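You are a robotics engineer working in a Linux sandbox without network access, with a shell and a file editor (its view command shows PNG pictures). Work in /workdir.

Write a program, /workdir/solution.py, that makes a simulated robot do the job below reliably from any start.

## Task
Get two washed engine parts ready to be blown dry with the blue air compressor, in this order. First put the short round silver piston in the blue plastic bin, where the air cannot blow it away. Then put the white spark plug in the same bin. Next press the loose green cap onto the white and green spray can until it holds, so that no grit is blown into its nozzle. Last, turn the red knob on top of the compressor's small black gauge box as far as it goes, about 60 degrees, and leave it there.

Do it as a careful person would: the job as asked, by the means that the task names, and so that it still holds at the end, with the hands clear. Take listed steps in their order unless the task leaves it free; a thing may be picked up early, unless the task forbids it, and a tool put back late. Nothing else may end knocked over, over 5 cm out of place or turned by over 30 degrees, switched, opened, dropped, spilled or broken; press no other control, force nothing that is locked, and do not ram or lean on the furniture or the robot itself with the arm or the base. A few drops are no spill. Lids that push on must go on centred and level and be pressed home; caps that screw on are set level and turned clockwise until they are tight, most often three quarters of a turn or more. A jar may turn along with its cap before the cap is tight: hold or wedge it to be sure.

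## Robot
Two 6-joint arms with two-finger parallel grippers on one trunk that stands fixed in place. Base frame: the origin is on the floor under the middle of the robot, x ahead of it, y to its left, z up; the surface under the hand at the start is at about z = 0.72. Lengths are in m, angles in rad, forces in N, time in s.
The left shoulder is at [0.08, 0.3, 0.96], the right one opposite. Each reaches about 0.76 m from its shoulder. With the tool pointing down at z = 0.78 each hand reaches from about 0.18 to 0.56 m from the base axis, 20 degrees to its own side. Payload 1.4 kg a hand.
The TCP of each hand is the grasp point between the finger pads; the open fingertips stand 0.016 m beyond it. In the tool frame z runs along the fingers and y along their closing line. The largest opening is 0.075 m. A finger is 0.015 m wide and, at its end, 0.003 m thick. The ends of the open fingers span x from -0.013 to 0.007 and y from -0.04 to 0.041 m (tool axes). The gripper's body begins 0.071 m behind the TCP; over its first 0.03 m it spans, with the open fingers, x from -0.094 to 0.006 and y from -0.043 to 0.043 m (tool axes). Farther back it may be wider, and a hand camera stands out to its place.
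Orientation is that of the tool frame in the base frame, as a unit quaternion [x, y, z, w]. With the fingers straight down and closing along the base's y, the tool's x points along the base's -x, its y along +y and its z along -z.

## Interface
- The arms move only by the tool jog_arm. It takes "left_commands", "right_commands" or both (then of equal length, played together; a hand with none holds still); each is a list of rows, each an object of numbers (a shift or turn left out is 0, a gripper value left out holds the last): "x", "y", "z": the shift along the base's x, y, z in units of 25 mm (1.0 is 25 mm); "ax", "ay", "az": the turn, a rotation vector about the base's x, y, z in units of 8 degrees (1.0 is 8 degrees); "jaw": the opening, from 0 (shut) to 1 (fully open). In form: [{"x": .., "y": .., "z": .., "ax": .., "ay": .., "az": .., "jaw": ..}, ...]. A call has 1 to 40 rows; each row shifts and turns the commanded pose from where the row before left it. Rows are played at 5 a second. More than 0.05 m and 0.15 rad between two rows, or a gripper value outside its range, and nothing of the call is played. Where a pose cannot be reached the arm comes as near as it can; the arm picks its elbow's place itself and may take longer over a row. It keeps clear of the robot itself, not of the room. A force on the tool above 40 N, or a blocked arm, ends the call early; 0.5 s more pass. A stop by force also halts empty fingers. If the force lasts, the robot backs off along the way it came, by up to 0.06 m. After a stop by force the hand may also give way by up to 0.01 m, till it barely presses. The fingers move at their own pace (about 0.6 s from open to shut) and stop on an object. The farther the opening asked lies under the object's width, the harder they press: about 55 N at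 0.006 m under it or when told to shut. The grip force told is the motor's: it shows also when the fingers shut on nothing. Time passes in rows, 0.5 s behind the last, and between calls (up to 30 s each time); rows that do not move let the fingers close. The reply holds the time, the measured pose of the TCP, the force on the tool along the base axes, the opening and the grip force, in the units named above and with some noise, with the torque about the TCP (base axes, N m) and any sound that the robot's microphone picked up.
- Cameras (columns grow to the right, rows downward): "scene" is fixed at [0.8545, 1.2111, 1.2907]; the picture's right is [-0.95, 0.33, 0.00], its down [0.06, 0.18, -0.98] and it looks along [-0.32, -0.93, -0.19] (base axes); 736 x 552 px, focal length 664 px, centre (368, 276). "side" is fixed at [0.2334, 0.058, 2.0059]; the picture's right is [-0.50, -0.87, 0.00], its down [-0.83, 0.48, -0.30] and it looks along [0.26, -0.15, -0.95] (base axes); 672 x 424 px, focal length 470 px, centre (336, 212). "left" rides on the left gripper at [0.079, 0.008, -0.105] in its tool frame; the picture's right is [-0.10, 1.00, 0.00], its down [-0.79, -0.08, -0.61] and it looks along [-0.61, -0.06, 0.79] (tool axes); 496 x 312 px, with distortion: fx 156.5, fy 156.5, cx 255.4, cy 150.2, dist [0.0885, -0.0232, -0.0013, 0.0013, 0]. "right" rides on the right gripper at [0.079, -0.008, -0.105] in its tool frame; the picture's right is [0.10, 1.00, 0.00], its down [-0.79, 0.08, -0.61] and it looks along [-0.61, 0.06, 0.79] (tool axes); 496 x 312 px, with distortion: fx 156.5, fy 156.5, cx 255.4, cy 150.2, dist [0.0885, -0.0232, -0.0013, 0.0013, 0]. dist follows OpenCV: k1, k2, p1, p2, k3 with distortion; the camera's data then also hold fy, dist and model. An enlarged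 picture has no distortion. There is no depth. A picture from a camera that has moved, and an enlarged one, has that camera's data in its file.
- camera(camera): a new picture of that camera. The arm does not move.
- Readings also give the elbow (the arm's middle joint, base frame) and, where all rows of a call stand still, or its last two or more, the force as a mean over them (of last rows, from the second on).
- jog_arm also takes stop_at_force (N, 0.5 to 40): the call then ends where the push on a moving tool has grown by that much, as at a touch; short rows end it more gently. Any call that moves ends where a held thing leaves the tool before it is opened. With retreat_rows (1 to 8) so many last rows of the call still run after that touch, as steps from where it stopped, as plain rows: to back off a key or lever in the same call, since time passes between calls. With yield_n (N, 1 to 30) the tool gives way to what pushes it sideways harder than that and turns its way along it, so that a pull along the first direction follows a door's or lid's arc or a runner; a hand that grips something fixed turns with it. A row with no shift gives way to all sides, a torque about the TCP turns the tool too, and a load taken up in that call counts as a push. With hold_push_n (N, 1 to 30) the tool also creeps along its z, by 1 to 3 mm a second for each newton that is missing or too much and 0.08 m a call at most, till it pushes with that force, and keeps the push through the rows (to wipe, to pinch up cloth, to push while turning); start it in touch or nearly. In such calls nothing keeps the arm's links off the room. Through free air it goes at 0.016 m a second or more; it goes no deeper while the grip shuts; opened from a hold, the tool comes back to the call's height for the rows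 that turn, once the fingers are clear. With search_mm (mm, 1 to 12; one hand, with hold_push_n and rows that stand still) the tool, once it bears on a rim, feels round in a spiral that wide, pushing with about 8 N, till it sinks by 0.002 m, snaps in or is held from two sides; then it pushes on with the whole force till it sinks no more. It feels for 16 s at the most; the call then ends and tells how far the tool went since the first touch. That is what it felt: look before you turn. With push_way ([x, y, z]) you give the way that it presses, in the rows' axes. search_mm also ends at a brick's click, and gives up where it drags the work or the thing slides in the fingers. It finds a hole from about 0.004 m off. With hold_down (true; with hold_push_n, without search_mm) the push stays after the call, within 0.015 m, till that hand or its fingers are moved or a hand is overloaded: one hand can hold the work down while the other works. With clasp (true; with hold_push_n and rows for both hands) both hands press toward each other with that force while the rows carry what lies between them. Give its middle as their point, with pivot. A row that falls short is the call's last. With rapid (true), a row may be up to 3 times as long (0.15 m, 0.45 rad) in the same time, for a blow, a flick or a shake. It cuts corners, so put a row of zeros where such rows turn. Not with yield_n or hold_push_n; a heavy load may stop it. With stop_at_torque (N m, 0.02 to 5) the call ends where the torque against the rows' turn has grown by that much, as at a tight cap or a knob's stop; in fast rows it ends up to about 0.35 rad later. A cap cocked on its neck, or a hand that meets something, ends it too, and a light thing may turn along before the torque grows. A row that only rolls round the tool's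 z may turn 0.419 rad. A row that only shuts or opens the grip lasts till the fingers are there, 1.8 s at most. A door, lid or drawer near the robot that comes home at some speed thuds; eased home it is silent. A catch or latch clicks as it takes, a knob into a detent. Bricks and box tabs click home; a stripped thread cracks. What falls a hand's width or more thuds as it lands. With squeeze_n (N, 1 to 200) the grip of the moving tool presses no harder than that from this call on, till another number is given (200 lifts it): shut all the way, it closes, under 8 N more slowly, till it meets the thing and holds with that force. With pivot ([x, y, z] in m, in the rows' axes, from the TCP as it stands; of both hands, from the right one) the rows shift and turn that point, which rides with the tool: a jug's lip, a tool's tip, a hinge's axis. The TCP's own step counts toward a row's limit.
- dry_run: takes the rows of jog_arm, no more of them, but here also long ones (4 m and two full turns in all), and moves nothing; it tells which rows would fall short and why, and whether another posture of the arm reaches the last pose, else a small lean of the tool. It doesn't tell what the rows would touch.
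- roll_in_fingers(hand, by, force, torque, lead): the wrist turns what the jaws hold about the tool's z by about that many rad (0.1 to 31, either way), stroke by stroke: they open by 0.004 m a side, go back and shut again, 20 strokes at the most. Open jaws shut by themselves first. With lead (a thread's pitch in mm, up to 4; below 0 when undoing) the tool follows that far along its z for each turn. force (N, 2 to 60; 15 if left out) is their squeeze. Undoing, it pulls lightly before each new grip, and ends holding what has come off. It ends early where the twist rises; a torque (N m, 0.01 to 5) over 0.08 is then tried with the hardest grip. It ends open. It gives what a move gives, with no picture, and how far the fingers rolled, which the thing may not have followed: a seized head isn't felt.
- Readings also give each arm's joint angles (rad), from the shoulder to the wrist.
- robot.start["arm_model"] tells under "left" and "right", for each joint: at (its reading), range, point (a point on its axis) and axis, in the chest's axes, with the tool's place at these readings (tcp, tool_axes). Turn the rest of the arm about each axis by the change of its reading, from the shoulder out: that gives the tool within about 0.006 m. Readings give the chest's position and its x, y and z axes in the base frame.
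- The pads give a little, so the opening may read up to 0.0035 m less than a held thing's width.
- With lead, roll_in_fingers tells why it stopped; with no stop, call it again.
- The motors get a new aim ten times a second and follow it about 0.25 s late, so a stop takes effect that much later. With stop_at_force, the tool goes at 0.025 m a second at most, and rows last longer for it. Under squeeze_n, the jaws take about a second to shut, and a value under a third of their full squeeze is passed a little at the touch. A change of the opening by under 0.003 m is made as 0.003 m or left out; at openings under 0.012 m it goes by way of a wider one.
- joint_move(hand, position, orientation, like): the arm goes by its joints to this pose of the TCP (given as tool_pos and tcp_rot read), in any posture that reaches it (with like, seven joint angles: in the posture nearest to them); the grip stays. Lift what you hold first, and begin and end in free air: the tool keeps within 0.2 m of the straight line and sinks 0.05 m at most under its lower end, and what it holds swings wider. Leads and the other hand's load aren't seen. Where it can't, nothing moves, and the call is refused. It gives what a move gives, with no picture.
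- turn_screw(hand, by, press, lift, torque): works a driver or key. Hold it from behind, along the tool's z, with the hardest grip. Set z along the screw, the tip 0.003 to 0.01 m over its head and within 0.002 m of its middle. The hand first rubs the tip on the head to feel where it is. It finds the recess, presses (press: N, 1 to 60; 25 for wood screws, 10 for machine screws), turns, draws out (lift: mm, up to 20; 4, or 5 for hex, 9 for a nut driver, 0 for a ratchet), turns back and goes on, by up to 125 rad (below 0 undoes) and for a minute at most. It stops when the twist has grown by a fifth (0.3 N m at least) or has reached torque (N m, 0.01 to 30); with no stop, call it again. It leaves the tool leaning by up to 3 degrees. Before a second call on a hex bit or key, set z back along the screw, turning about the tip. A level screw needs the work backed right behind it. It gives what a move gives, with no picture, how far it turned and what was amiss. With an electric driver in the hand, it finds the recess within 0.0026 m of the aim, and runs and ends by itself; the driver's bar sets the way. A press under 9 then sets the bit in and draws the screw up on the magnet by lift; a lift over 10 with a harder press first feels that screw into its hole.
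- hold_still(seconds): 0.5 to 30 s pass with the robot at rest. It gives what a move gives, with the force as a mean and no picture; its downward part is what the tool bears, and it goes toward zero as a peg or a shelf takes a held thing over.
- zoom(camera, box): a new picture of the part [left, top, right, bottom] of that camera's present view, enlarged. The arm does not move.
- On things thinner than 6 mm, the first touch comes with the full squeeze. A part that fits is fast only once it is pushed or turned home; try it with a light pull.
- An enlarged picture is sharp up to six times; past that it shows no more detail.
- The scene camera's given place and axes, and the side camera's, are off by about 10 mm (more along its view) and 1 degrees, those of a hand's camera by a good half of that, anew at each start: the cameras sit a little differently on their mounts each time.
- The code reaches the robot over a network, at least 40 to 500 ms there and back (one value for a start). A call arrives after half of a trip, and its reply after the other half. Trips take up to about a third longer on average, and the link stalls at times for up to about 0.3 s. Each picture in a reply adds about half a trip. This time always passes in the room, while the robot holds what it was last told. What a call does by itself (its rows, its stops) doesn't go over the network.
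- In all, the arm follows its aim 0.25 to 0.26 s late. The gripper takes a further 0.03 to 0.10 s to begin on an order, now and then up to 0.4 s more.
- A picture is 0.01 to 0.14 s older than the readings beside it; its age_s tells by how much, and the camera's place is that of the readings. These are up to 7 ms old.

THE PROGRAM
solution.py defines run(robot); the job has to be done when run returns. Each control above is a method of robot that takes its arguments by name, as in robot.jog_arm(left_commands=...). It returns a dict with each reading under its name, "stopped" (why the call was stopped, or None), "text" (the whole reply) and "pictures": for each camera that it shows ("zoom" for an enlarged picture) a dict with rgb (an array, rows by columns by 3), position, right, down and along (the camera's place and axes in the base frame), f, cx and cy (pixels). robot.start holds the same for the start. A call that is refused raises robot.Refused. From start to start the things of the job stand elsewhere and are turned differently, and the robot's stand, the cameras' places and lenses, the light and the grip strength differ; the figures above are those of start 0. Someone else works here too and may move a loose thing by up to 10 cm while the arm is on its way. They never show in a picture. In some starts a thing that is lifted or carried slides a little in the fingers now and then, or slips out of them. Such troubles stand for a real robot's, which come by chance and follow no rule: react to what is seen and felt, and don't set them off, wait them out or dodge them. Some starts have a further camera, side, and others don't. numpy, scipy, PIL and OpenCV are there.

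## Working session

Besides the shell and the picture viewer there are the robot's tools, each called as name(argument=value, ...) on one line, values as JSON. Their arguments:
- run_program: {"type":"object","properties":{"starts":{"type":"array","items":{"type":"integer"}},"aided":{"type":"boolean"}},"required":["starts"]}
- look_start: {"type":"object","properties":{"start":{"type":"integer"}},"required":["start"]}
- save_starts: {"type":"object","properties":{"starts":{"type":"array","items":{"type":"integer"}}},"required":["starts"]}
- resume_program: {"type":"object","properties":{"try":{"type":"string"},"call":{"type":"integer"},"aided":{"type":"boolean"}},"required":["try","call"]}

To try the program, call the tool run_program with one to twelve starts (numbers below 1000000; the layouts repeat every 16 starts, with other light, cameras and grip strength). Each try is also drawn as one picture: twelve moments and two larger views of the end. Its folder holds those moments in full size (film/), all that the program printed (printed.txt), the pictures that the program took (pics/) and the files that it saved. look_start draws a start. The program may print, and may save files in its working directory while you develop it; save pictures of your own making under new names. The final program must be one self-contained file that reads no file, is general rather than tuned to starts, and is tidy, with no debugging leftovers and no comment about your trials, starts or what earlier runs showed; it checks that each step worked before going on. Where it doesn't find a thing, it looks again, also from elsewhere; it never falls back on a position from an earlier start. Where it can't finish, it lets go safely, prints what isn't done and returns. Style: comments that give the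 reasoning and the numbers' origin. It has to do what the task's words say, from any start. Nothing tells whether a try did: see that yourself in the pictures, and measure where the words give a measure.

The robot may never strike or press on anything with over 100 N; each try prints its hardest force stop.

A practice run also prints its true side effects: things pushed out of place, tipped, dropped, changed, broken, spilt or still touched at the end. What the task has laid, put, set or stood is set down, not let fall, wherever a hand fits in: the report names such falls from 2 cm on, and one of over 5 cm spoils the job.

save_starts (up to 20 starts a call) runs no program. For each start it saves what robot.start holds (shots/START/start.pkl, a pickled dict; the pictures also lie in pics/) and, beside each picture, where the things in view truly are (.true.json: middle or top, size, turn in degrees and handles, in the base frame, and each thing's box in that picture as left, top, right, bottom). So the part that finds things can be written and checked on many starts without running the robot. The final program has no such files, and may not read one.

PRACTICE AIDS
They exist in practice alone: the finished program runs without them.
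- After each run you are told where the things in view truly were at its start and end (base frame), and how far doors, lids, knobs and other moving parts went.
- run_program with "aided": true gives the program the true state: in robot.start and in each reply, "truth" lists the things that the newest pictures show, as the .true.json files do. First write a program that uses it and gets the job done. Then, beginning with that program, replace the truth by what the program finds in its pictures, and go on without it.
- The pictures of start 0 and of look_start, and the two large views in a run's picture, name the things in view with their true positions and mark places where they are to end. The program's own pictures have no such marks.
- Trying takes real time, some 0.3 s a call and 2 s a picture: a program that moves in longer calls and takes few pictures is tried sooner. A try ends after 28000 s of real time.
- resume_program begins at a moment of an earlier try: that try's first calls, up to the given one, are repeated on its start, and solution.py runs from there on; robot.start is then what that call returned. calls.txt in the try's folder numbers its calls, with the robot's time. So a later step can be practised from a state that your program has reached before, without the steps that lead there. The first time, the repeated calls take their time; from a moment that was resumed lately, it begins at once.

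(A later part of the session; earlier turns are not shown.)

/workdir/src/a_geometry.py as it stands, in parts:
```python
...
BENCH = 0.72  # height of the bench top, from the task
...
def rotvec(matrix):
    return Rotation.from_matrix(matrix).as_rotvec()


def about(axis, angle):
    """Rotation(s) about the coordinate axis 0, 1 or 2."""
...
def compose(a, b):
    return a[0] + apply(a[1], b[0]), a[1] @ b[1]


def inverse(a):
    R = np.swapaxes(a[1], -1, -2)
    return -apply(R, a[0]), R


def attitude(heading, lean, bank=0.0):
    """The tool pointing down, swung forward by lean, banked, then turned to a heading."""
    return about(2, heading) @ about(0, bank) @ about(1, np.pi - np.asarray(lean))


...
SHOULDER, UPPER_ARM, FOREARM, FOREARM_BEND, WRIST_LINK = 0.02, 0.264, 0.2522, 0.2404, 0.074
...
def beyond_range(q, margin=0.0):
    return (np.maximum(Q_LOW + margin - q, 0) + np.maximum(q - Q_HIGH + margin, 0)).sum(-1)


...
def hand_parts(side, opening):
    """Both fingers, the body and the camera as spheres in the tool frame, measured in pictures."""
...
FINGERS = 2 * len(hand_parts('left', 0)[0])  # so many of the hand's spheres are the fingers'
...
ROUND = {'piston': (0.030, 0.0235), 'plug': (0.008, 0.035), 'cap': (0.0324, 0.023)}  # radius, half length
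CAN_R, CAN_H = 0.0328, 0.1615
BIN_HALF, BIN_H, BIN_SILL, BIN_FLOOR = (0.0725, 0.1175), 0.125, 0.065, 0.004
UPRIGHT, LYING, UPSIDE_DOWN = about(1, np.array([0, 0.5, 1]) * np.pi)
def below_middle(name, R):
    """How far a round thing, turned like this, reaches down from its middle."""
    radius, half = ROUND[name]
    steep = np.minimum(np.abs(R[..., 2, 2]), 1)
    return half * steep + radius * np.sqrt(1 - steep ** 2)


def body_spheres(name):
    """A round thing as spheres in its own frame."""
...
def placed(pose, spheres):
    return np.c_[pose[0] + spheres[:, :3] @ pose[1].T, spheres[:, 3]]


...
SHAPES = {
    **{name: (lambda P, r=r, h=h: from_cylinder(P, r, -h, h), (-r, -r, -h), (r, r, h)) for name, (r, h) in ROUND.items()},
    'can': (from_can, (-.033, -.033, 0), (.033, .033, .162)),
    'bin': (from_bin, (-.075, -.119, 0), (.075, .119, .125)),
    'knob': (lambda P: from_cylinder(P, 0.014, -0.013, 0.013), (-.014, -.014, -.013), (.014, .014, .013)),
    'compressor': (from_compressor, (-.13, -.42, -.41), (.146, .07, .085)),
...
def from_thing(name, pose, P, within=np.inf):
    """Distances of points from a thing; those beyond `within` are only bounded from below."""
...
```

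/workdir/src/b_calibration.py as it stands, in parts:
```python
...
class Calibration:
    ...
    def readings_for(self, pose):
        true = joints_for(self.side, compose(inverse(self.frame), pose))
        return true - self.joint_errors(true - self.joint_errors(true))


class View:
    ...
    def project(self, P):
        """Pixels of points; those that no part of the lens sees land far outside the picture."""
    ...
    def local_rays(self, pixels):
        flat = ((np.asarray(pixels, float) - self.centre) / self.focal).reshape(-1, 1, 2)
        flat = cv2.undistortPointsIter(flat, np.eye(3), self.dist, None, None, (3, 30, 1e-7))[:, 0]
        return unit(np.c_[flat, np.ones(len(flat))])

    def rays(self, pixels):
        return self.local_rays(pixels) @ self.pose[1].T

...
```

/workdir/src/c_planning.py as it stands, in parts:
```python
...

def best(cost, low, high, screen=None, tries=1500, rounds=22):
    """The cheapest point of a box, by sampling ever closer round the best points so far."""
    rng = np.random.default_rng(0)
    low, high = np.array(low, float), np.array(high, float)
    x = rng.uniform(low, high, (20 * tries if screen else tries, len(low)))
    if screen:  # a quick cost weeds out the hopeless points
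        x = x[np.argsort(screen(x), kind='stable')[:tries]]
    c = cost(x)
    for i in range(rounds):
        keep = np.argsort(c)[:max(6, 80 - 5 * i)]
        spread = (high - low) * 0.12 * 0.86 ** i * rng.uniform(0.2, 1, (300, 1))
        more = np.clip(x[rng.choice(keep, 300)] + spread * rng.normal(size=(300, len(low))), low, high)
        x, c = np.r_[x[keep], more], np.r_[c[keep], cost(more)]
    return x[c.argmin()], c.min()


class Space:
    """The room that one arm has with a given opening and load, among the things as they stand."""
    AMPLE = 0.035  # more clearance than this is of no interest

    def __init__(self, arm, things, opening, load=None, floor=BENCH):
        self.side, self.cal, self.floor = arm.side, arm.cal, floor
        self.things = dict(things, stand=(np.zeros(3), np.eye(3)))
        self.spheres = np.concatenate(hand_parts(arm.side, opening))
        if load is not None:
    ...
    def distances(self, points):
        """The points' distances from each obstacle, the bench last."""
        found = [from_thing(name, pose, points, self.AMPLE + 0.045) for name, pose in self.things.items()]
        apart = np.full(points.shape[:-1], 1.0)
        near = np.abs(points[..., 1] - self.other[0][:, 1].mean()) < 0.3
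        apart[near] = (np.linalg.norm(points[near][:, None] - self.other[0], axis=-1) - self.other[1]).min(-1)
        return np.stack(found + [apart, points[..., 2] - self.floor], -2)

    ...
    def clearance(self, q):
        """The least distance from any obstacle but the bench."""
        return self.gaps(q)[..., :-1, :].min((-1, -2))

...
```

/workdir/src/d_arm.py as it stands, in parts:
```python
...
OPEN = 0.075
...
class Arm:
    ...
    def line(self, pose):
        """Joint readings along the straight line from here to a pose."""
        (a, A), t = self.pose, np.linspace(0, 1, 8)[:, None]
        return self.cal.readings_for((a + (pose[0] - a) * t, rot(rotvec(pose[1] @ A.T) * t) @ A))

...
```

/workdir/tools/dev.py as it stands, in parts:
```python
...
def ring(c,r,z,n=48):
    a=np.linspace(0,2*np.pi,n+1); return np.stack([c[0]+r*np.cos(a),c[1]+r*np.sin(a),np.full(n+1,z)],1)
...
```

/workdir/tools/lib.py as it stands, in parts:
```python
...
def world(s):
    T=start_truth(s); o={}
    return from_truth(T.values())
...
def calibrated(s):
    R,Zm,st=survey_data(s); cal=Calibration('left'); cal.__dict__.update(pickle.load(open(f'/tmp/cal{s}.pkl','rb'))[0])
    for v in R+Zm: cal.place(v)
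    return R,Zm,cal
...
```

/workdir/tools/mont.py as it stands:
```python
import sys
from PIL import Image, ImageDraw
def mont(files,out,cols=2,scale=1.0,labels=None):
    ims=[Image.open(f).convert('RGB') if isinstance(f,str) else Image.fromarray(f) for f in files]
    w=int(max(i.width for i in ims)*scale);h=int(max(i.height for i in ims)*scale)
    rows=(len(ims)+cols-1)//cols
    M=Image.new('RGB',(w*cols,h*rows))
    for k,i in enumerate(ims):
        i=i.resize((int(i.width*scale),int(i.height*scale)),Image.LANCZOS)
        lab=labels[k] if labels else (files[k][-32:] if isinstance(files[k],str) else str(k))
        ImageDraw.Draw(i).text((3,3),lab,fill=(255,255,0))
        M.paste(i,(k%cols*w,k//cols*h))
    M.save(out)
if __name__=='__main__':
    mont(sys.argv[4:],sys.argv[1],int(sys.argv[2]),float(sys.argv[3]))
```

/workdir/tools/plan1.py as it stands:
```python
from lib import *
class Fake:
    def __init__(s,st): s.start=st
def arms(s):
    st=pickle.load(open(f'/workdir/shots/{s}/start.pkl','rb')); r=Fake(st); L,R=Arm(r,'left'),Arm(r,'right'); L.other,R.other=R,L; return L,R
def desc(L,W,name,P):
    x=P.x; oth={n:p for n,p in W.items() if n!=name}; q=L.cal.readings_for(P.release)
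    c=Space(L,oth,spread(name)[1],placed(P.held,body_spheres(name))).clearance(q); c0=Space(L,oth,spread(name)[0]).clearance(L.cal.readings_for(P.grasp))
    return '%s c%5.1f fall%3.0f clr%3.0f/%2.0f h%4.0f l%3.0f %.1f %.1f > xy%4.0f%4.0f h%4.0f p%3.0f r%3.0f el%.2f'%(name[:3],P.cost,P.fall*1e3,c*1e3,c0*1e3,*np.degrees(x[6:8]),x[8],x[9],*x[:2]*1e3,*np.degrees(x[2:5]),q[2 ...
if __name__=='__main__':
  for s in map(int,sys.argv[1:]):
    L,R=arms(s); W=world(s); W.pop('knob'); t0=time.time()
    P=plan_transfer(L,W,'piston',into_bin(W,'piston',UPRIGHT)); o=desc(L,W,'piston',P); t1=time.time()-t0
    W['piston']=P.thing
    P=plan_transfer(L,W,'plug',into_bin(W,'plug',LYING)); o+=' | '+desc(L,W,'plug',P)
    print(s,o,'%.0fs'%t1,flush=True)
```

View /workdir/view/map.png

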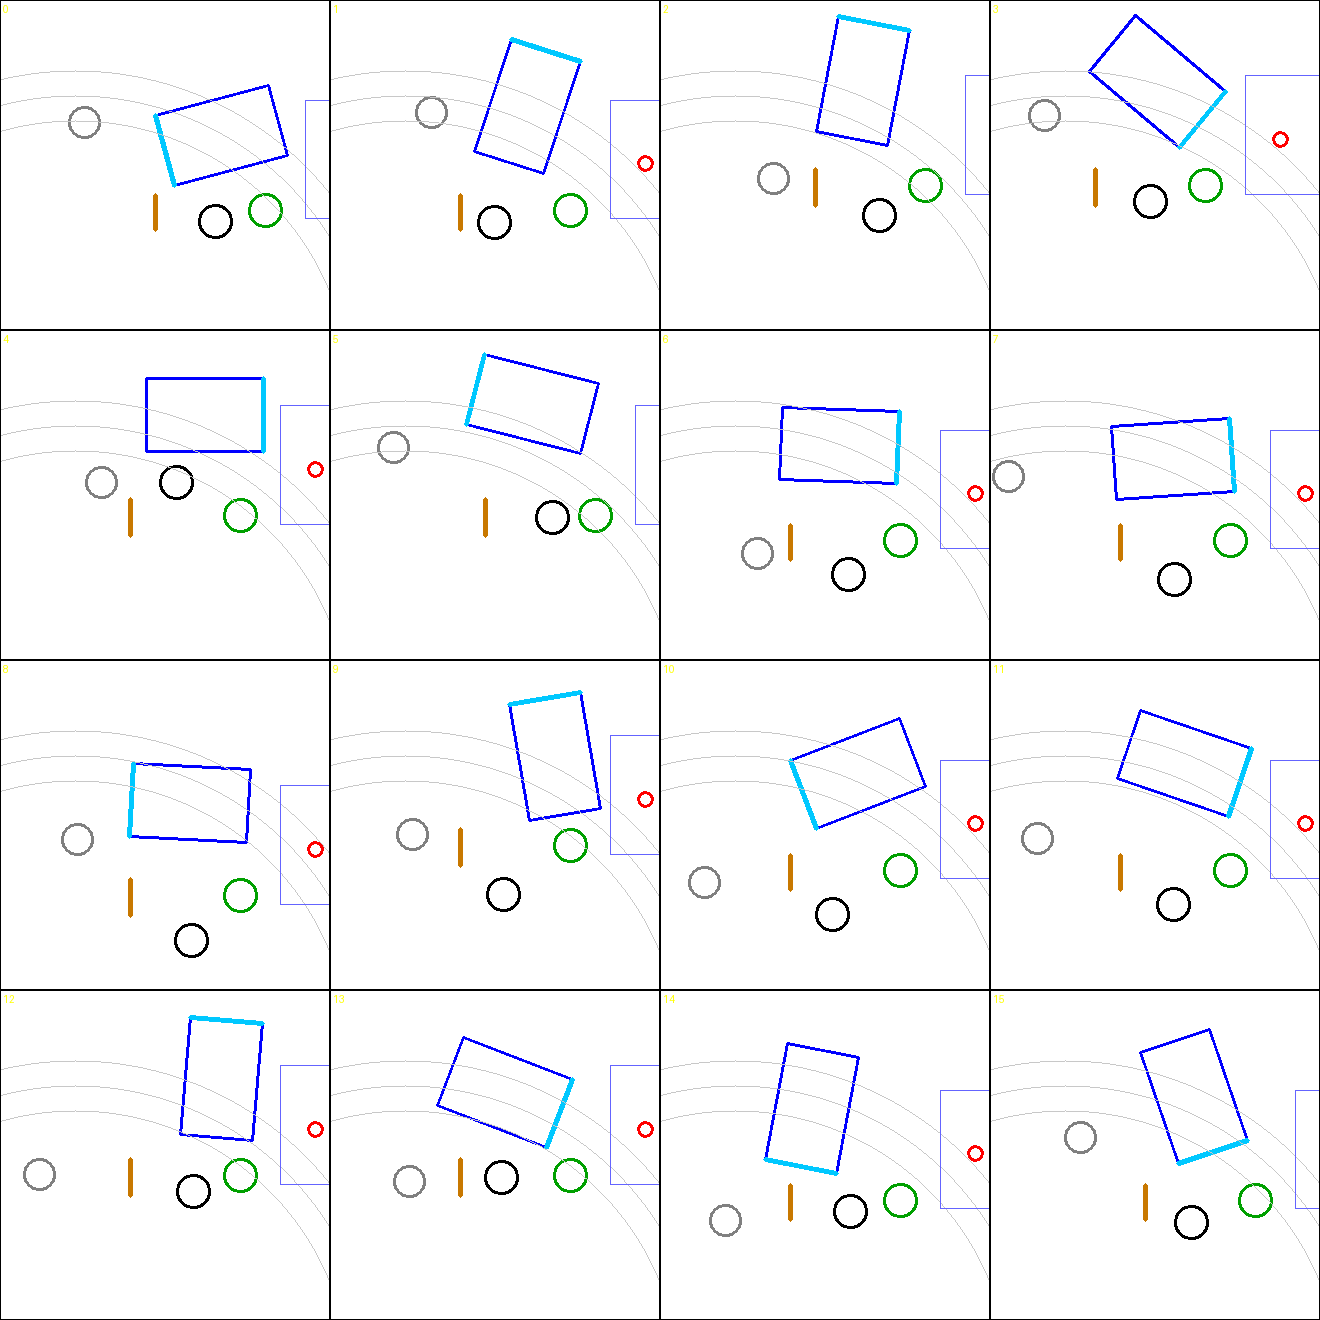

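```bash
cd /workdir && cat > src/f_transfer.py <<'EOF'


# ---------------------------------------------------------------- choosing a grasp and a set-down
# The bin's walls and the arm's short reach leave few ways to set a thing down in it, so the grasp
# is chosen together with the set-down. Costs are in units of "just worth avoiding".

def over(value, limit, scale):
    return (np.maximum(value - limit, 0) / scale) ** 2


def joint_cost(q):
    return (beyond_range(q) / 0.02) ** 2 + (beyond_range(q, 0.25) / 0.4) ** 2


def cramp_cost(gaps):
    # The hand is where it is thought to be within about 3 mm, and so are the things.
    return (over(0.022, gaps, 0.013) + over(0.009, gaps, 0.0015)).sum(-1)


def raised(pose, height):
    return pose[0] + height * Z, pose[1]


def single(poses):
    return poses[0][0], poses[1][0]


def openings(name):
    """The openings with which a thing is approached and let go."""
    return (0.034, 0.026) if name == 'plug' else (OPEN, min(OPEN, 2 * ROUND[name][0] + 0.008))


def grasps(name, pose, x):
    """Tool poses on a round thing, with the fingers closing across its axis, and its pose in the hand.

    x holds the heading, the lean, and two numbers that are 0 for the surest grasp and 1 or -1
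    for the most daring one."""
    heading, lean, u, v = x.T
    radius, half = ROUND[name]
    axis = pose[1][:, 2]
    standing = abs(axis[2]) > 0.7
    if not standing:
        along = np.arctan2(axis[1], axis[0])
        heading = along + np.pi * np.round((heading - along) / np.pi)
    if name == 'plug':
        # u moves the grasp from the hexagon toward the terminal. v banks the hand about the plug,
        # which gains room beside it. The fingertips' lower corners go right down to the bench.
        bank = 0.26 * v
        R = attitude(heading, lean, bank)
        down = -about(2, heading) @ about(0, bank) @ Z
        depth = (radius - 0.001 - 0.011 * np.abs(np.sin(bank))) / np.cos(bank)
        corner = R @ (0.0015, 0, 0.016) + R @ X * 0.0065 * np.clip(lean / 0.2, -1, 1)[:, None]
        position = pose[0] + np.outer(0.008 - 0.028 * np.abs(u), axis) + down * depth[:, None] - corner
    else:
        # u moves the grasp up toward the thing's top, v out toward the fingers' ends.
        R = attitude(heading, lean)
        position = pose[0] + np.outer(np.abs(u) * (half - 0.009) * standing, Z) - R @ Z * (0.009 * np.abs(v) - 0.001)[:, None]
    # A round thing's frame may be turned about its axis: here so that its y is the closing line.
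    thing = np.stack([np.cross(R @ Y, axis), R @ Y, axis + 0 * position], -1)
    return (position, R), compose(inverse((position, R)), (pose[0], thing))


class Target:
    """Where a thing may be let go: in a rectangle of a frame, over a level, so far tilted and so high."""

    def __init__(self, frame, half, level, rest, pitch=0.0, roll=0.0, fall=0.0):
        self.frame, self.level, self.rest = frame, level, rest
        self.low = [-half[0], -half[1], -np.pi, -pitch, -roll, 0]
        self.high = [half[0], half[1], np.pi, pitch, roll, fall]

    def poses(self, name, held, x):
        """The thing's poses, and how far its middle sinks when it is let go."""
        # Of a lying thing's two ends, the one that lay ahead in the hand stays ahead.
        ahead = np.where(held[1][..., 0, 2] > 0, -1, 1) if abs(self.rest[2, 2]) < 0.7 else 1
        R = about(2, x[:, 2]) @ about(0, x[:, 4]) @ about(1, x[:, 3] + ahead * np.arccos(self.rest[2, 2]))
        height = below_middle(name, R) + x[:, 5]
        position = self.frame[0] * (1, 1, 0) + np.c_[x[:, :2], self.level + height] @ self.frame[1].T
        return (position, R), height - below_middle(name, self.rest)


def into_bin(things, name, rest):
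    # A plug may be let go at any slant; a piston rights itself from the 14 degrees allowed here.
    slant = (0.7, 0.9) if name == 'plug' else (0.25, 0.1)
    return Target(things['bin'], np.subtract(BIN_HALF, ROUND[name][0] + 0.008), BENCH + BIN_FLOOR, rest, *slant, 0.04)


class Transfer:
    """The ways to take a thing and let it go at a target, each given by ten numbers, and their costs."""

    def __init__(self, arm, things, name, target, held=None, avoid=()):
        self.arm, self.name, self.pose, self.target, self.held, self.avoid = arm, name, things.get(name), target, held, avoid
        others = {n: pose for n, pose in things.items() if n != name}
        self.taking = Space(arm, others, openings(name)[0])
        self.setting = Space(arm, others, openings(name)[1], floor=min(target.level, BENCH + BIN_FLOOR))
        self.body = body_spheres(name)
        self.low, self.high = target.low + [-np.pi, -0.6, 0, -1], target.high + [np.pi, 1.0, 1, 1]

    def poses(self, x):
        grasp, held = (None, self.held) if self.held else grasps(self.name, self.pose, x[:, 6:])
        thing, fall = self.target.poses(self.name, held, x)
        return SimpleNamespace(grasp=grasp, held=held, thing=thing, fall=fall, release=compose(thing, inverse(held)))

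    def quick_cost(self, x):
        p = self.poses(x)
        # Falls are noted from 2 cm on and spoil the job from 5 cm on.
        cost = p.fall / 0.004 + np.minimum(over(p.fall, 0.014, 0.002), 9) + over(p.fall, 0.032, 0.002)
        cost += (x[:, 3] ** 2 + x[:, 4] ** 2) / (0.5 if self.name == 'plug' else 0.1) ** 2
        for pose in [p.release] + ([] if self.held else [p.grasp]):
            cost += sum(joint_cost(self.arm.cal.readings_for(raised(pose, height))) for height in (0, 0.025))
        if not self.held:
            cost += (x[:, 7] / 0.9) ** 2 + 1.5 * x[:, 8] ** 2 + (6 if self.name == 'plug' else 1.5) * x[:, 9] ** 2
            cost += sum(over(0.5, np.abs(x[:, 6] - heading), 0.25) for heading in self.avoid)
        return cost

    def cost(self, x):
        p = self.poses(x)
        load = self.setting.distances(placed_all(p.thing, self.body)) - self.body[:, 3]
        cost = self.quick_cost(x) + cramp_cost(load[:, :-1].min(-1))
        for space, pose in [(self.setting, p.release)] + ([] if self.held else [(self.taking, p.grasp)]):
            gaps = np.min([space.gaps(self.arm.cal.readings_for(raised(pose, height))) for height in (0, 0.03)], 0)
            cost += cramp_cost(gaps[:, :-1].min(-1)) + over(-0.003, gaps[:, -1].min(-1), 0.001)
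            cost += over(0.013, gaps[:, -1, FINGERS:].min(-1), 0.003)
        return cost


def placed_all(poses, spheres):
    return poses[0][:, None] + spheres[:, :3] @ np.swapaxes(poses[1], 1, 2)
EOF
cat > tools/plan3.py <<'EOF'
from plan1 import *
def elites(T,cells,rounds=60,n=300,seed=0):
    rng=np.random.default_rng(seed); low,high=np.array(T.low),np.array(T.high)
    x=rng.uniform(low,high,(60000,10)); x=x[np.argsort(T.quick_cost(x))[:3000]]; c=T.cost(x)
    for i in range(rounds):
        o=np.argsort(c); _,k=np.unique(np.floor(x[o][:,:len(cells)]/cells),axis=0,return_index=True); k=o[np.sort(k)][:150]; x,c=x[k],c[k]
        par=(len(x)*rng.uniform(size=n)**2).astype(int)
        more=x[par]+(high-low)*np.exp(rng.uniform(np.log(.005),np.log(.15),(n,1)))*rng.normal(size=(n,10))*(rng.uniform(size=(n,10))<.5)
        more=np.clip(more,low,high); x=np.r_[x,more]; c=np.r_[c,T.cost(more)]
    o=np.argsort(c); _,k=np.unique(np.floor(x[o][:,:len(cells)]/cells),axis=0,return_index=True); k=o[np.sort(k)][:150]
    return x[k],c[k]
def desc(T,x,W):
    p=T.poses(x[None]); L=T.arm; oth={n:v for n,v in W.items() if n!=T.name}; q=L.cal.readings_for(single(p.release))
    c=Space(L,oth,openings(T.name)[1],placed(single(p.held),T.body)).clearance(q); c0=T.taking.clearance(L.cal.readings_for(single(p.grasp)))
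    return '%s c%5.1f fall%3.0f clr%3.0f/%2.0f h%4.0f l%3.0f %.1f %4.1f > xy%4.0f%4.0f h%4.0f p%3.0f r%3.0f up%3.0f el%.2f'%(T.name[:3],T.cost(x[None])[0],p.fall[0]*1e3,c*1e3,c0*1e3,*np.degrees(x[6:8]),x[8],x[9],*x[:2]*1e3,*np.degrees(x[2:5]),x[5]*1e3,q[2]-FOREARM_BEND)
if __name__=='__main__':
  for s in map(int,sys.argv[1:]):
    L,R=arms(s); W=world(s); W.pop('knob'); t0=time.time(); W2={n:p for n,p in W.items() if n!='piston'}
    A=Transfer(L,W,'piston',into_bin(W,'piston',UPRIGHT)); B=Transfer(L,W2,'plug',into_bin(W,'plug',LYING))
    xa,ca=elites(A,[.012,.012],100); xb,cb=elites(B,[.02,.02,1.],100)
    pa,pb=A.poses(xa),B.poses(xb); hand=np.concatenate(hand_parts('left',.026)); P=np.concatenate([placed_all(pb.release,hand),placed_all(pb.thing,B.body)],1); r=np.r_[hand[:,3],B.body[:,3]]
    C=np.array([cramp_cost((from_thing('piston',(p*(1,1,0)+(BENCH+BIN_FLOOR+.0235)*Z,UPRIGHT),P,.05)-r).min(-1,keepdims=True)) for p in pa.thing[0]])+ca[:,None]+cb
    i,j=np.unravel_index(C.argmin(),C.shape); W3=dict(W2,piston=(pa.thing[0][i]*(1,1,0)+(BENCH+BIN_FLOOR+.0235)*Z,UPRIGHT))
    print(s,'%.1f (%.1f %.1f)'%(C.min(),ca[0],cb[0]),desc(A,xa[i],W),'|',desc(B,xb[j],W3),'%.0fs'%(time.time()-t0),flush=True)
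EOF
export OMP_NUM_THREADS=1 OPENBLAS_NUM_THREADS=1; cd tools; (python plan3.py 1 2 3 4 > /tmp/a.txt 2>&1 & python plan3.py 5 9 12 13 > /tmp/b.txt 2>&1; wait); cat /tmp/a.txt /tmp/b.txt
```

```text
1 17.1 (8.0 8.5) pis c  8.6 fall  3 clr  6/56 h -68 l 53 0.4 -0.2 > xy -14 -68 h -29 p -2 r -5 up  0 el0.37 | plu c  8.5 fall  8 clr  9/ 9 h -80 l 25 0.7 -0.8 > xy  14  44 h -23 p  1 r  2 up  7 el0.57 26s
2 39.8 (9.9 9.6) pis c 10.9 fall 13 clr  6/36 h -29 l 44 0.6  0.1 > xy   9  36 h  -4 p  2 r  4 up 11 el0.40 | plu c 26.8 fall 33 clr  8/51 h  87 l 46 1.0 -0.4 > xy -26 -33 h  69 p 35 r-45 up 20 el0.35 26s
3 9.6 (3.1 3.1) pis c  5.9 fall  6 clr  9/39 h  67 l 47 0.9  0.6 > xy  10  14 h -40 p -1 r  4 up  4 el0.40 | plu c  3.5 fall  5 clr 13/33 h -72 l 27 0.2 -0.1 > xy  37 -60 h  34 p-10 r-24 up  0 el0.38 26s
4 32.9 (9.9 21.9) pis c 10.1 fall 15 clr  8/21 h  48 l 53 1.0  0.4 > xy  13 -13 h  -1 p -0 r -3 up 13 el0.31 | plu c 22.6 fall 33 clr  9/13 h -50 l 12 0.2  0.0 > xy  40  61 h -80 p-16 r 36 up 25 el0.33 29s
5 34.0 (8.9 21.2) pis c 12.5 fall 15 clr  7/24 h  71 l 57 1.0 -1.0 > xy -23   1 h -20 p -0 r  1 up 15 el0.31 | plu c 21.3 fall 32 clr  8/50 h  88 l 21 0.0  0.3 > xy -12 -64 h -14 p-33 r -0 up 15 el0.32 26s
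9 33.9 (10.1 7.3) pis c 26.6 fall 31 clr  8/16 h  65 l 57 0.9 -0.3 > xy -22 -61 h  -9 p-12 r -2 up 25 el0.38 | plu c  7.3 fall 15 clr  8/28 h  35 l 35 0.3  0.1 > xy   5  22 h -80 p -0 r 17 up 15 el0.33 31s
12 38.6 (12.1 9.2) pis c 29.4 fall 29 clr  7/74 h  -8 l 57 1.0 -0.9 > xy -24 -60 h -27 p-12 r  2 up 23 el0.37 | plu c  9.2 fall 15 clr  8/44 h -48 l 28 0.7 -0.1 > xy  16   2 h -91 p  6 r 31 up 12 el0.33 30s
13 6.6 (1.9 3.8) pis c  2.2 fall  1 clr  9/57 h -47 l 32 0.5  0.1 > xy  -9  36 h -21 p -1 r  2 up  0 el0.47 | plu c  4.1 fall  1 clr 10/12 h -57 l 26 0.2 -0.3 > xy  36 -60 h  52 p  1 r-28 up  0 el0.35 26s
```

```bash
cd /workdir && python - <<'EOF'
s=open('src/old_e_seeing.py.txt').read()
a=s.index("class Look:"); b=s.index("def colour_map(")
s=s[:a]+'''class Look:
    """What a thing looks like: edges, round walls (radius, from, to, points) and coloured spots."""

    def __init__(self, edges, walls, spots, step):
        self.edges, self.walls, self.spots, self.step = np.concatenate(edges), walls, spots, step

    def outline(self, eye):
        """Places, directions and visibility of the edge points for eyes (n, 3) in the thing's frame."""
        shape = (len(eye),) + self.edges[:, 0].shape
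        points, ways = [np.broadcast_to(self.edges[:, 0], shape)], [np.broadcast_to(self.edges[:, 1], shape)]
        sight = eye[:, None] - self.edges[:, 0]
        seen = [((sight * self.edges[:, 2]).sum(-1) > 0) | ((sight * self.edges[:, 3]).sum(-1) > 0)]
        away, bearing = np.hypot(eye[:, 0], eye[:, 1]), np.arctan2(eye[:, 1], eye[:, 0])
        for radius, low, high, count in self.walls:
            for s in (-1, 1):  # a round wall's outline lies where the sight grazes it
                angle = bearing + s * np.arccos(np.minimum(radius / away, 1))
                foot = radius * np.stack([np.cos(angle), np.sin(angle), 0 * angle], -1)
                points.append(foot[:, None] + np.linspace(low, high, count)[:, None] * Z)
                ways.append(np.broadcast_to(Z, points[-1].shape))
                seen.append(np.repeat((away > 1.5 * radius)[:, None], count, 1))
        return np.concatenate(points, 1), np.concatenate(ways, 1), np.concatenate(seen, 1)


def dots(radius, height, count=6):
    return ring(radius, height, count)[:, 0]


LOOKS = {
    'piston': Look([ring(0.0297, 0.0235, 32), ring(0.03, -0.0235, 16, -Z)], [(0.03, -0.015, 0.018, 4)],
                   [('grey', 0.3, dots(0.018, 0.0235))], 0.005),
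    'cap': Look([ring(0.031, 0.022, 24), ring(0.032, -0.023, 24, -Z)], [(0.032, -0.018, 0.016, 5)],
                [('green', 1, np.r_[dots(0.022, 0.017), dots(0.022, -0.015)])], 0.005),
    'can': Look([ring(CAN_R, 0.003, 16, -Z), ring(CAN_R, 0.1235, 24, -Z), ring(0.0165, 0.147, 12), ring(0.0078, CAN_H, 8)],
                [(CAN_R, 0.015, 0.115, 8)], [('grey', 0.3, dots(0.015, 0.14))], 0.005),
    'plug': Look([ring(0.005, 0.035, 4)], [(0.00525, -0.025, 0, 5), (0.005, 0.02, 0.033, 3)],
                 [('white', 1, np.outer(np.linspace(-.024, 0, 5), Z)), ('white', -0.5, np.outer((.02, .026, .032), Z))], 0.003),
    'bin': Look([bin_edges()], [], [('blue', 1, np.array([(x, y, z) for x in (-.06, .06) for y in (-.1, 0, .1) for z in (.01, .06)]))],
                0.01),
    'knob': Look([ring(0.014, -0.012, 12, -Z)], [(0.0135, -0.01, 0, 2)], [('red', 1, np.r_[dots(0.008, -0.006), [0.008 * Z]])], 0.004),
}


'''+s[b:]
a=s.index("def in_sight("); b=s.index("def pixels_a_metre(")
s=s[:a]+'''def ranges(name, pose, eye, rays):
    """How far rays from the eye go before they meet a thing (9 m if they miss it)."""
    _, low, high = SHAPES[name]
    to, size = pose[0] + pose[1] @ np.add(low, high) / 2 - eye, np.linalg.norm(np.subtract(high, low)) / 2
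    abreast = rays @ to
    found, gone = np.full(len(rays), 9.0), np.maximum(abreast - size, 0)
    going = np.flatnonzero(to @ to - np.maximum(abreast, 0) ** 2 < size ** 2)
    for _ in range(30):
        gap = from_thing(name, pose, eye + rays[going] * gone[going, None], 0.02)
        gone[going] += gap
        found[going[gap < 0.001]] = gone[going[gap < 0.001]]
        going = going[(gap >= 0.001) & (gone[going] < abreast[going] + size)]
    return found


def shade(views, things):
    """Notes in each view how far it sees at every second pixel, before the hand or these things."""
    for view in views:
        if 'rays' not in view.maps:
            view.maps['rays'] = view.local_rays(np.indices(view.size // 2).T.reshape(-1, 2) * 2 + 1)
        view.limit = 9.0 * cv2.resize(view.free, tuple(view.size // 2), interpolation=cv2.INTER_NEAREST)
        for name, pose in things.items():
            key = name, pose[0].tobytes(), view.pose[0].tobytes()
            if key not in view.maps:
                view.maps[key] = ranges(name, pose, view.pose[0], view.maps['rays'] @ view.pose[1].T).reshape(view.limit.shape)
            view.limit = np.minimum(view.limit, view.maps[key])
        view.limit = cv2.erode(view.limit.astype(np.float32), np.ones((3, 3)), borderValue=0)


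def in_sight(view, points, pixels):
    return sampled(view.limit, pixels / 2, cv2.INTER_NEAREST) > np.linalg.norm(points - view.pose[0], axis=-1) - 0.004


'''+s[b:]
s=s.replace("def sampled(image, pixels):","def sampled(image, pixels, how=cv2.INTER_LINEAR):").replace("None, cv2.INTER_LINEAR) for k","None, how) for k")
s=s.replace("in_sight(view, pixels)","in_sight(view, points, pixels)")
a=s.index("def fit(name")
s=s[:a]+'''def fit(name, pose, views):
    """How well a thing's edges and colours fit the pictures at a pose."""
    poses = pose[0][None], pose[1][None]
    return edge_fit(name, poses, views, 0.002)[0], colour_fit(name, poses, views)[0]


def shown(name, pose, view):
    """The share of a thing's outline that would show in a view."""
    points, _, seen = LOOKS[name].outline(((view.pose[0] - pose[0]) @ pose[1])[None])
    points = pose[0] + points @ pose[1].T
    return in_sight(view, points, view.project(points))[seen].mean()


def search(name, views, low, high, height, resting=UPRIGHT):
    """The best-fitting pose of a thing at that height, within a rectangle of the bench."""
    step = LOOKS[name].step
    count = 48 if name == 'bin' else 24 if abs(resting[2, 2]) < 0.7 else 1
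    x, y = np.meshgrid(*[np.arange(a, b, step) for a, b in zip(low, high)])
    places = np.c_[x.ravel(), y.ravel(), np.full(x.size, height)]
    turns = about(2, np.arange(count) * 2 * np.pi / count) @ resting
    # The colours narrow it down, first at any one turn, then at each; the edges decide.
    colours = np.max([colour_fit(name, (places, R), views) for R in turns[::max(1, count // 6)]], 0)
    places = places[np.argsort(-colours)[:max(400, (colours > 0.8 * colours.max()).sum() // (count if name != 'piston' else 1))]]
    poses = np.repeat(places, count, 0), np.tile(turns, (len(places), 1, 1))
    colours = colour_fit(name, poses, views)
    keep = np.argsort(-colours)[:None if name in ('piston', 'can') else 3000]
    poses = poses[0][keep], poses[1][keep]
    fits = edge_fit(name, poses, views, 1.2 * step) + colours[keep]
    found = []
    for _ in range(3):
        k = fits.argmax()
        found.append(refined(name, (poses[0][k], poses[1][k]), views, [X, Y], [Z] if count > 1 else (), 1.2 * step))
        alike = (poses[1] * poses[1][k]).sum((1, 2)) > 2.6  # turned by less than 37 degrees
        fits[(np.linalg.norm(poses[0] - poses[0][k], axis=1) < 2.5 * step) & alike] = -9
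    return max(found, key=lambda pose: sum(fit(name, pose, views)))
'''
open('src/e_seeing.py','w').write(s)

p='src/c_planning.py'; s=open(p).read()
a=s.index("def best("); b=s.index("class Space:")
s=s[:a]+'''def cheapest(cost, low, high, screen, cells=None, rounds=40):
    """The cheapest points of a box and their costs, found by varying the best ones so far.

    The quick cost `screen` weeds out hopeless starts. With cell sizes for the first coordinates,
    only each cell's best point is kept, which gives a choice of different solutions."""
    rng = np.random.default_rng(0)
    low, high = np.array(low, float), np.array(high, float)
    cells = (high - low + 1e-9) / 300 if cells is None else cells
    x = rng.uniform(low, high, (30 * 50 * rounds, len(low)))
    x = x[np.argsort(screen(x))[:40 * rounds]]
    c = cost(x)
    for i in range(rounds + 1):
        order = np.argsort(c)
        firsts = np.unique(np.floor(x[order, :len(cells)] / cells), axis=0, return_index=True)[1]
        keep = order[np.sort(firsts)][:150]
        x, c = x[keep], c[keep]
        if i < rounds:
            steps = rng.normal(size=(300, len(low))) * (rng.uniform(size=(300, len(low))) < 0.5)
            steps *= (high - low) * np.exp(rng.uniform(np.log(0.005), np.log(0.15), (300, 1)))
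            more = np.clip(x[(len(x) * rng.uniform(size=300) ** 2).astype(int)] + steps, low, high)
            x, c = np.r_[x, more], np.r_[c, cost(more)]
    return x, c


'''+s[b:]
open(p,'w').write(s)
EOF
cat > tools/det1.py <<'EOF'
from lib import *
for s in map(int,sys.argv[1:]):
    R,Zm,cal=calibrated(s); W=world(s); F={}; out='%d'%s; V=R+Zm
    for n in ('bin','can','knob','cap','piston','plug'):
        t0=time.time(); shade(V,{k:v for k,v in F.items() if k!='knob'})
        F[n]=search(n,V,(.22,-.2) if n!='knob' else (.3,-.45),(.8,.6) if n!='knob' else (.8,0),W[n][0][2],LYING if n=='plug' else UPRIGHT)
        e=(F[n][0]-W[n][0])*1e3; f=fit(n,F[n],V); z=(refined(n,F[n],V,np.eye(3),[Z] if n in('plug','bin') else (),.003)[0][2]-W[n][0][2])*1e3
        out+=' | %s %3.0f %3.0f z%2.0f'%(n[:3],e[0],e[1],z)+(' %3.0fd'%np.degrees(rotvec(F[n][1]@W[n][1].T)[2]) if n in('plug','bin') else '')+' %.2f %.2f v%d %.0fs'%(*f,sum(shown(n,F[n],v) for v in V),time.time()-t0)
    print(out,flush=True); pickle.dump(F,open(f'/tmp/found{s}.pkl','wb'))
EOF
export OMP_NUM_THREADS=1 OPENBLAS_NUM_THREADS=1; cd tools; (python det1.py 16 17 18 19 20 21 22 23 > /tmp/a.txt 2>&1 & python det1.py 24 25 26 27 28 29 30 31 > /tmp/b.txt 2>&1; wait); cat /tmp/a.txt /tmp/b.txt
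```

```text
16 | bin -14  -3 z 0  -0d 0.79 0.89 v11 7s | can -12  -2 z 1 0.63 0.30 v9 8s | kno -16  -2 z 0 0.25 0.55 v3 1s | cap -14   1 z-4 0.38 0.35 v3 2s | pis -11  -3 z 0 0.76 0.30 v12 6s | plu -12  -1 z-1   1d 0.74 0.95 v11 8s
17 | bin   7   3 z-2  -1d 0.77 0.97 v12 7s | can   7   1 z 1 0.62 0.30 v10 8s | kno  18   0 z-0 0.27 0.53 v4 1s | cap   7   4 z-4 0.77 0.99 v8 2s | pis   8   3 z 0 0.77 0.30 v12 6s | plu   5   3 z 0   1d 0.73 0.89 v9 8s
18 | bin  -8   5 z-2   0d 0.75 0.93 v12 7s | can  -8   2 z 2 0.63 0.28 v8 8s | kno  -5   4 z-1 0.31 0.59 v4 1s | cap  -8   5 z-4 0.58 0.64 v5 2s | pis  -9   4 z 0 0.74 0.28 v10 6s | plu  -8   4 z 0   1d 0.76 0.91 v11 8s
19 | bin   4 -14 z 3  -1d 0.78 0.98 v12 7s | can   3 -11 z 2 0.65 0.30 v9 7s | kno   1 -16 z 1 0.34 0.69 v5 1s | cap   0 -10 z-2 0.66 0.79 v6 2s | pis   7 -12 z 0 0.75 0.30 v13 5s | plu   6 -11 z 0  -1d 0.71 0.95 v9 8s
20 | bin  -8  -6 z-1  -0d 0.68 0.87 v12 6s | can  -6  -6 z-1 0.66 0.30 v10 7s | kno  -5 -10 z-0 0.45 0.82 v6 1s | cap  -9  -3 z-4 0.83 1.00 v10 2s | pis  -6  -5 z-1 0.77 0.30 v12 6s | plu  -6  -5 z 0   0d 0.71 0.94 v9 8s
21 | bin -18 -10 z-1  -1d 0.83 0.98 v12 6s | can -18  -6 z-2 0.58 0.30 v10 8s | kno -18 -15 z-1 0.38 0.69 v5 1s | cap -22  -3 z-2 0.24 0.29 v2 2s | pis -13  -7 z-1 0.74 0.30 v12 6s | plu -17  -6 z 0  -0d 0.73 0.93 v11 8s
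22 | bin -13  -8 z-2  -0d 0.77 0.95 v12 7s | can -12  -8 z-1 0.62 0.30 v9 7s | kno  -8 -19 z-1 0.17 0.42 v2 1s | cap -13  -5 z-4 0.80 1.00 v7 2s | pis -11  -8 z-1 0.63 0.30 v9 6s | plu -13  -7 z-2   2d 0.67 0.88 v8 8s
23 | bin -20 -11 z 1  -1d 0.79 0.91 v12 7s | can -20  -9 z 1 0.64 0.30 v9 8s | kno -14 -10 z 1 0.35 0.55 v4 1s | cap -21  -9 z-4 0.83 0.99 v8 2s | pis -14  -9 z 0 0.75 0.30 v12 6s | plu -19  -9 z 0  -0d 0.74 0.90 v10 8s
24 | bin   5  -1 z 2   1d 0.81 0.96 v11 7s | can  94 -97 z-6 0.25 0.30 v8 7s | kno   4   0 z 1 0.13 0.31 v2 1s | cap   7  23 z 1 0.22 0.28 v6 2s | pis   5  -1 z-0 0.78 0.30 v12 5s | plu   4  -1 z 0   1d 0.79 0.85 v7 8s
25 | bin -10  -9 z 0  -1d 0.84 0.99 v11 7s | can -11  -7 z 0 0.69 0.30 v9 7s | kno -12  -3 z 0 0.38 0.76 v5 1s | cap -12  -6 z-3 0.79 1.00 v9 2s | pis  -9  -7 z-1 0.78 0.30 v12 5s | plu  -9  -7 z 0   1d 0.75 0.95 v9 8s
26 | bin   0  -0 z 0   1d 0.80 0.94 v11 6s | can   0  -1 z 2 0.67 0.29 v7 7s | kno   6  -7 z 1 0.25 0.46 v3 1s | cap   1   1 z-3 0.86 1.00 v9 2s | pis  -1   0 z-1 0.70 0.30 v7 5s | plu   0  -0 z 0   0d 0.74 0.89 v9 8s
27 | bin -11  -2 z-0  -0d 0.82 0.99 v12 6s | can -11  -2 z 0 0.63 0.30 v9 7s | kno  -2  -3 z 1 0.24 0.53 v4 1s | cap -12  -1 z-3 0.86 0.99 v8 2s | pis  -9  -2 z-1 0.71 0.30 v13 5s | plu -11  -2 z 0   1d 0.75 0.95 v9 8s
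28 | bin -20  -5 z 0   0d 0.71 0.96 v11 6s | can -20  -5 z-1 0.63 0.30 v10 8s | kno -23  21 z-0 0.41 0.71 v5 1s | cap -21  -3 z-4 0.37 0.31 v3 2s | pis -19  -3 z 1 0.73 0.30 v13 6s | plu -20  -4 z-1  -0d 0.78 0.81 v11 8s
29 | bin -24 -12 z 1  -0d 0.76 0.93 v12 6s | can -24 -12 z 2 0.63 0.30 v10 7s | kno -23 -19 z-0 0.45 0.85 v6 1s | cap -27  -9 z-4 0.77 0.99 v8 2s | pis -22 -11 z-1 0.74 0.30 v11 6s | plu -23 -10 z-0  -0d 0.75 0.97 v9 8s
30 | bin   6   1 z 1   0d 0.85 0.91 v11 7s | can   5  -0 z 3 0.58 0.30 v8 7s | kno   9   3 z 0 0.26 0.55 v3 1s | cap   6  -0 z-4 0.45 0.59 v4 2s | pis   4   1 z-0 0.69 0.30 v6 5s | plu   5   1 z-0   1d 0.71 0.90 v9 8s
31 | bin  11   2 z 1   1d 0.80 0.94 v11 7s | can  11   0 z 1 0.65 0.30 v8 7s | kno  25  -7 z 0 0.19 0.48 v3 1s | cap  12   2 z-4 0.66 0.84 v5 2s | pis  11   2 z-0 0.77 0.30 v12 5s | plu   9   2 z-1   1d 0.75 0.88 v9 8s
```

```bash
cd /workdir && python - <<'EOF'
p='src/e_seeing.py'; s=open(p).read()
s=s.replace('''def colour_fit(name, pose, views):
    """For a stack of poses: how well the thing's colours show where they should."""''','''def colour_fit(name, pose, views, doubt=0.5):
    """For a stack of poses: how well the thing's colours show where they should.

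    Here and in edge_fit, so many blank views as `doubt` are counted in, against chance fits."""''')
s=s.replace("sums / np.maximum(counts, 0.3 * len(views) * len(spots))","sums / (counts + doubt * len(spots))")
s=s.replace("def edge_fit(name, pose, views, within):","def edge_fit(name, pose, views, within, doubt=2):")
s=s.replace("return sums / np.maximum(counts, 0.3 * possible + 1)","return sums / (counts + doubt * possible / len(views))")
s=s.replace('''def fit(name, pose, views):
    """How well a thing's edges and colours fit the pictures at a pose."""
    poses = pose[0][None], pose[1][None]
    return edge_fit(name, poses, views, 0.002)[0], colour_fit(name, poses, views)[0]''','''def fit(name, pose, views, doubt=0.05):
    """How well a thing's edges and colours fit the pictures at a pose."""
    poses = pose[0][None], pose[1][None]
    return edge_fit(name, poses, views, 0.002, doubt)[0], colour_fit(name, poses, views, doubt)[0]''')
s=s.replace("key=lambda pose: sum(fit(name, pose, views)))","key=lambda pose: sum(fit(name, pose, views, 1)))")
s=s.replace("(colours > 0.8 * colours.max()).sum() // (count","(colours > 0.7 * colours.max()).sum() // (count")
open(p,'w').write(s)
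EOF
export OMP_NUM_THREADS=1 OPENBLAS_NUM_THREADS=1; cd tools; (python det1.py 16 21 22 > /tmp/a.txt 2>&1 & python det1.py 24 28 31 > /tmp/b.txt 2>&1; wait); cat /tmp/a.txt /tmp/b.txt
```

```text
16 | bin -14  -3 z 0  -0d 0.79 0.89 v11 7s | can -12  -2 z 2 0.62 0.30 v9 10s | kno -16  -2 z-0 0.63 0.98 v3 1s | cap -14   1 z-4 0.74 0.98 v3 2s | pis -11  -2 z 0 0.76 0.30 v12 7s | plu -12  -1 z-1   1d 0.74 0.95 v11 8s
21 | bin -18 -10 z-1  -1d 0.83 0.97 v12 7s | can -18  -6 z-2 0.58 0.30 v10 10s | kno -21   9 z 0 0.59 0.99 v5 1s | cap -22  -4 z-3 0.72 0.98 v2 2s | pis -13  -7 z-1 0.74 0.30 v12 7s | plu -17  -6 z 0  -0d 0.73 0.92 v11 8s
22 | bin -13  -8 z-2  -0d 0.77 0.95 v12 7s | can -12  -8 z-1 0.61 0.30 v9 11s | kno  -8 -19 z-1 0.52 0.98 v2 1s | cap -13  -5 z-4 0.80 0.99 v7 2s | pis -11  -8 z-1 0.63 0.30 v9 8s | plu -12  -7 z-2   1d 0.65 0.92 v8 8s
24 | bin   5  -1 z 2   1d 0.81 0.96 v11 7s | can   3  -2 z 1 0.69 0.30 v5 10s | kno -11  57 z 0 0.69 0.96 v2 1s | cap   4  -1 z-3 0.85 0.99 v8 2s | pis   5  -1 z-0 0.78 0.30 v12 7s | plu   4  -1 z 1   1d 0.78 0.93 v7 8s
28 | bin -20  -5 z 0   0d 0.71 0.96 v11 7s | can -20  -5 z-1 0.62 0.30 v10 10s | kno -23  21 z-0 0.63 0.96 v5 1s | cap -21  -3 z-4 0.75 0.98 v3 2s | pis -19  -3 z 1 0.73 0.30 v13 8s | plu -20  -4 z-1  -0d 0.77 0.80 v11 8s
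31 | bin  11   2 z 1   1d 0.80 0.93 v11 7s | can  11   0 z 1 0.65 0.30 v8 10s | kno  16 -11 z 0 0.63 0.98 v3 1s | cap  11   3 z-4 0.81 0.99 v5 2s | pis  11   2 z-0 0.77 0.30 v12 7s | plu   9   1 z-1   2d 0.74 0.90 v9 8s
```

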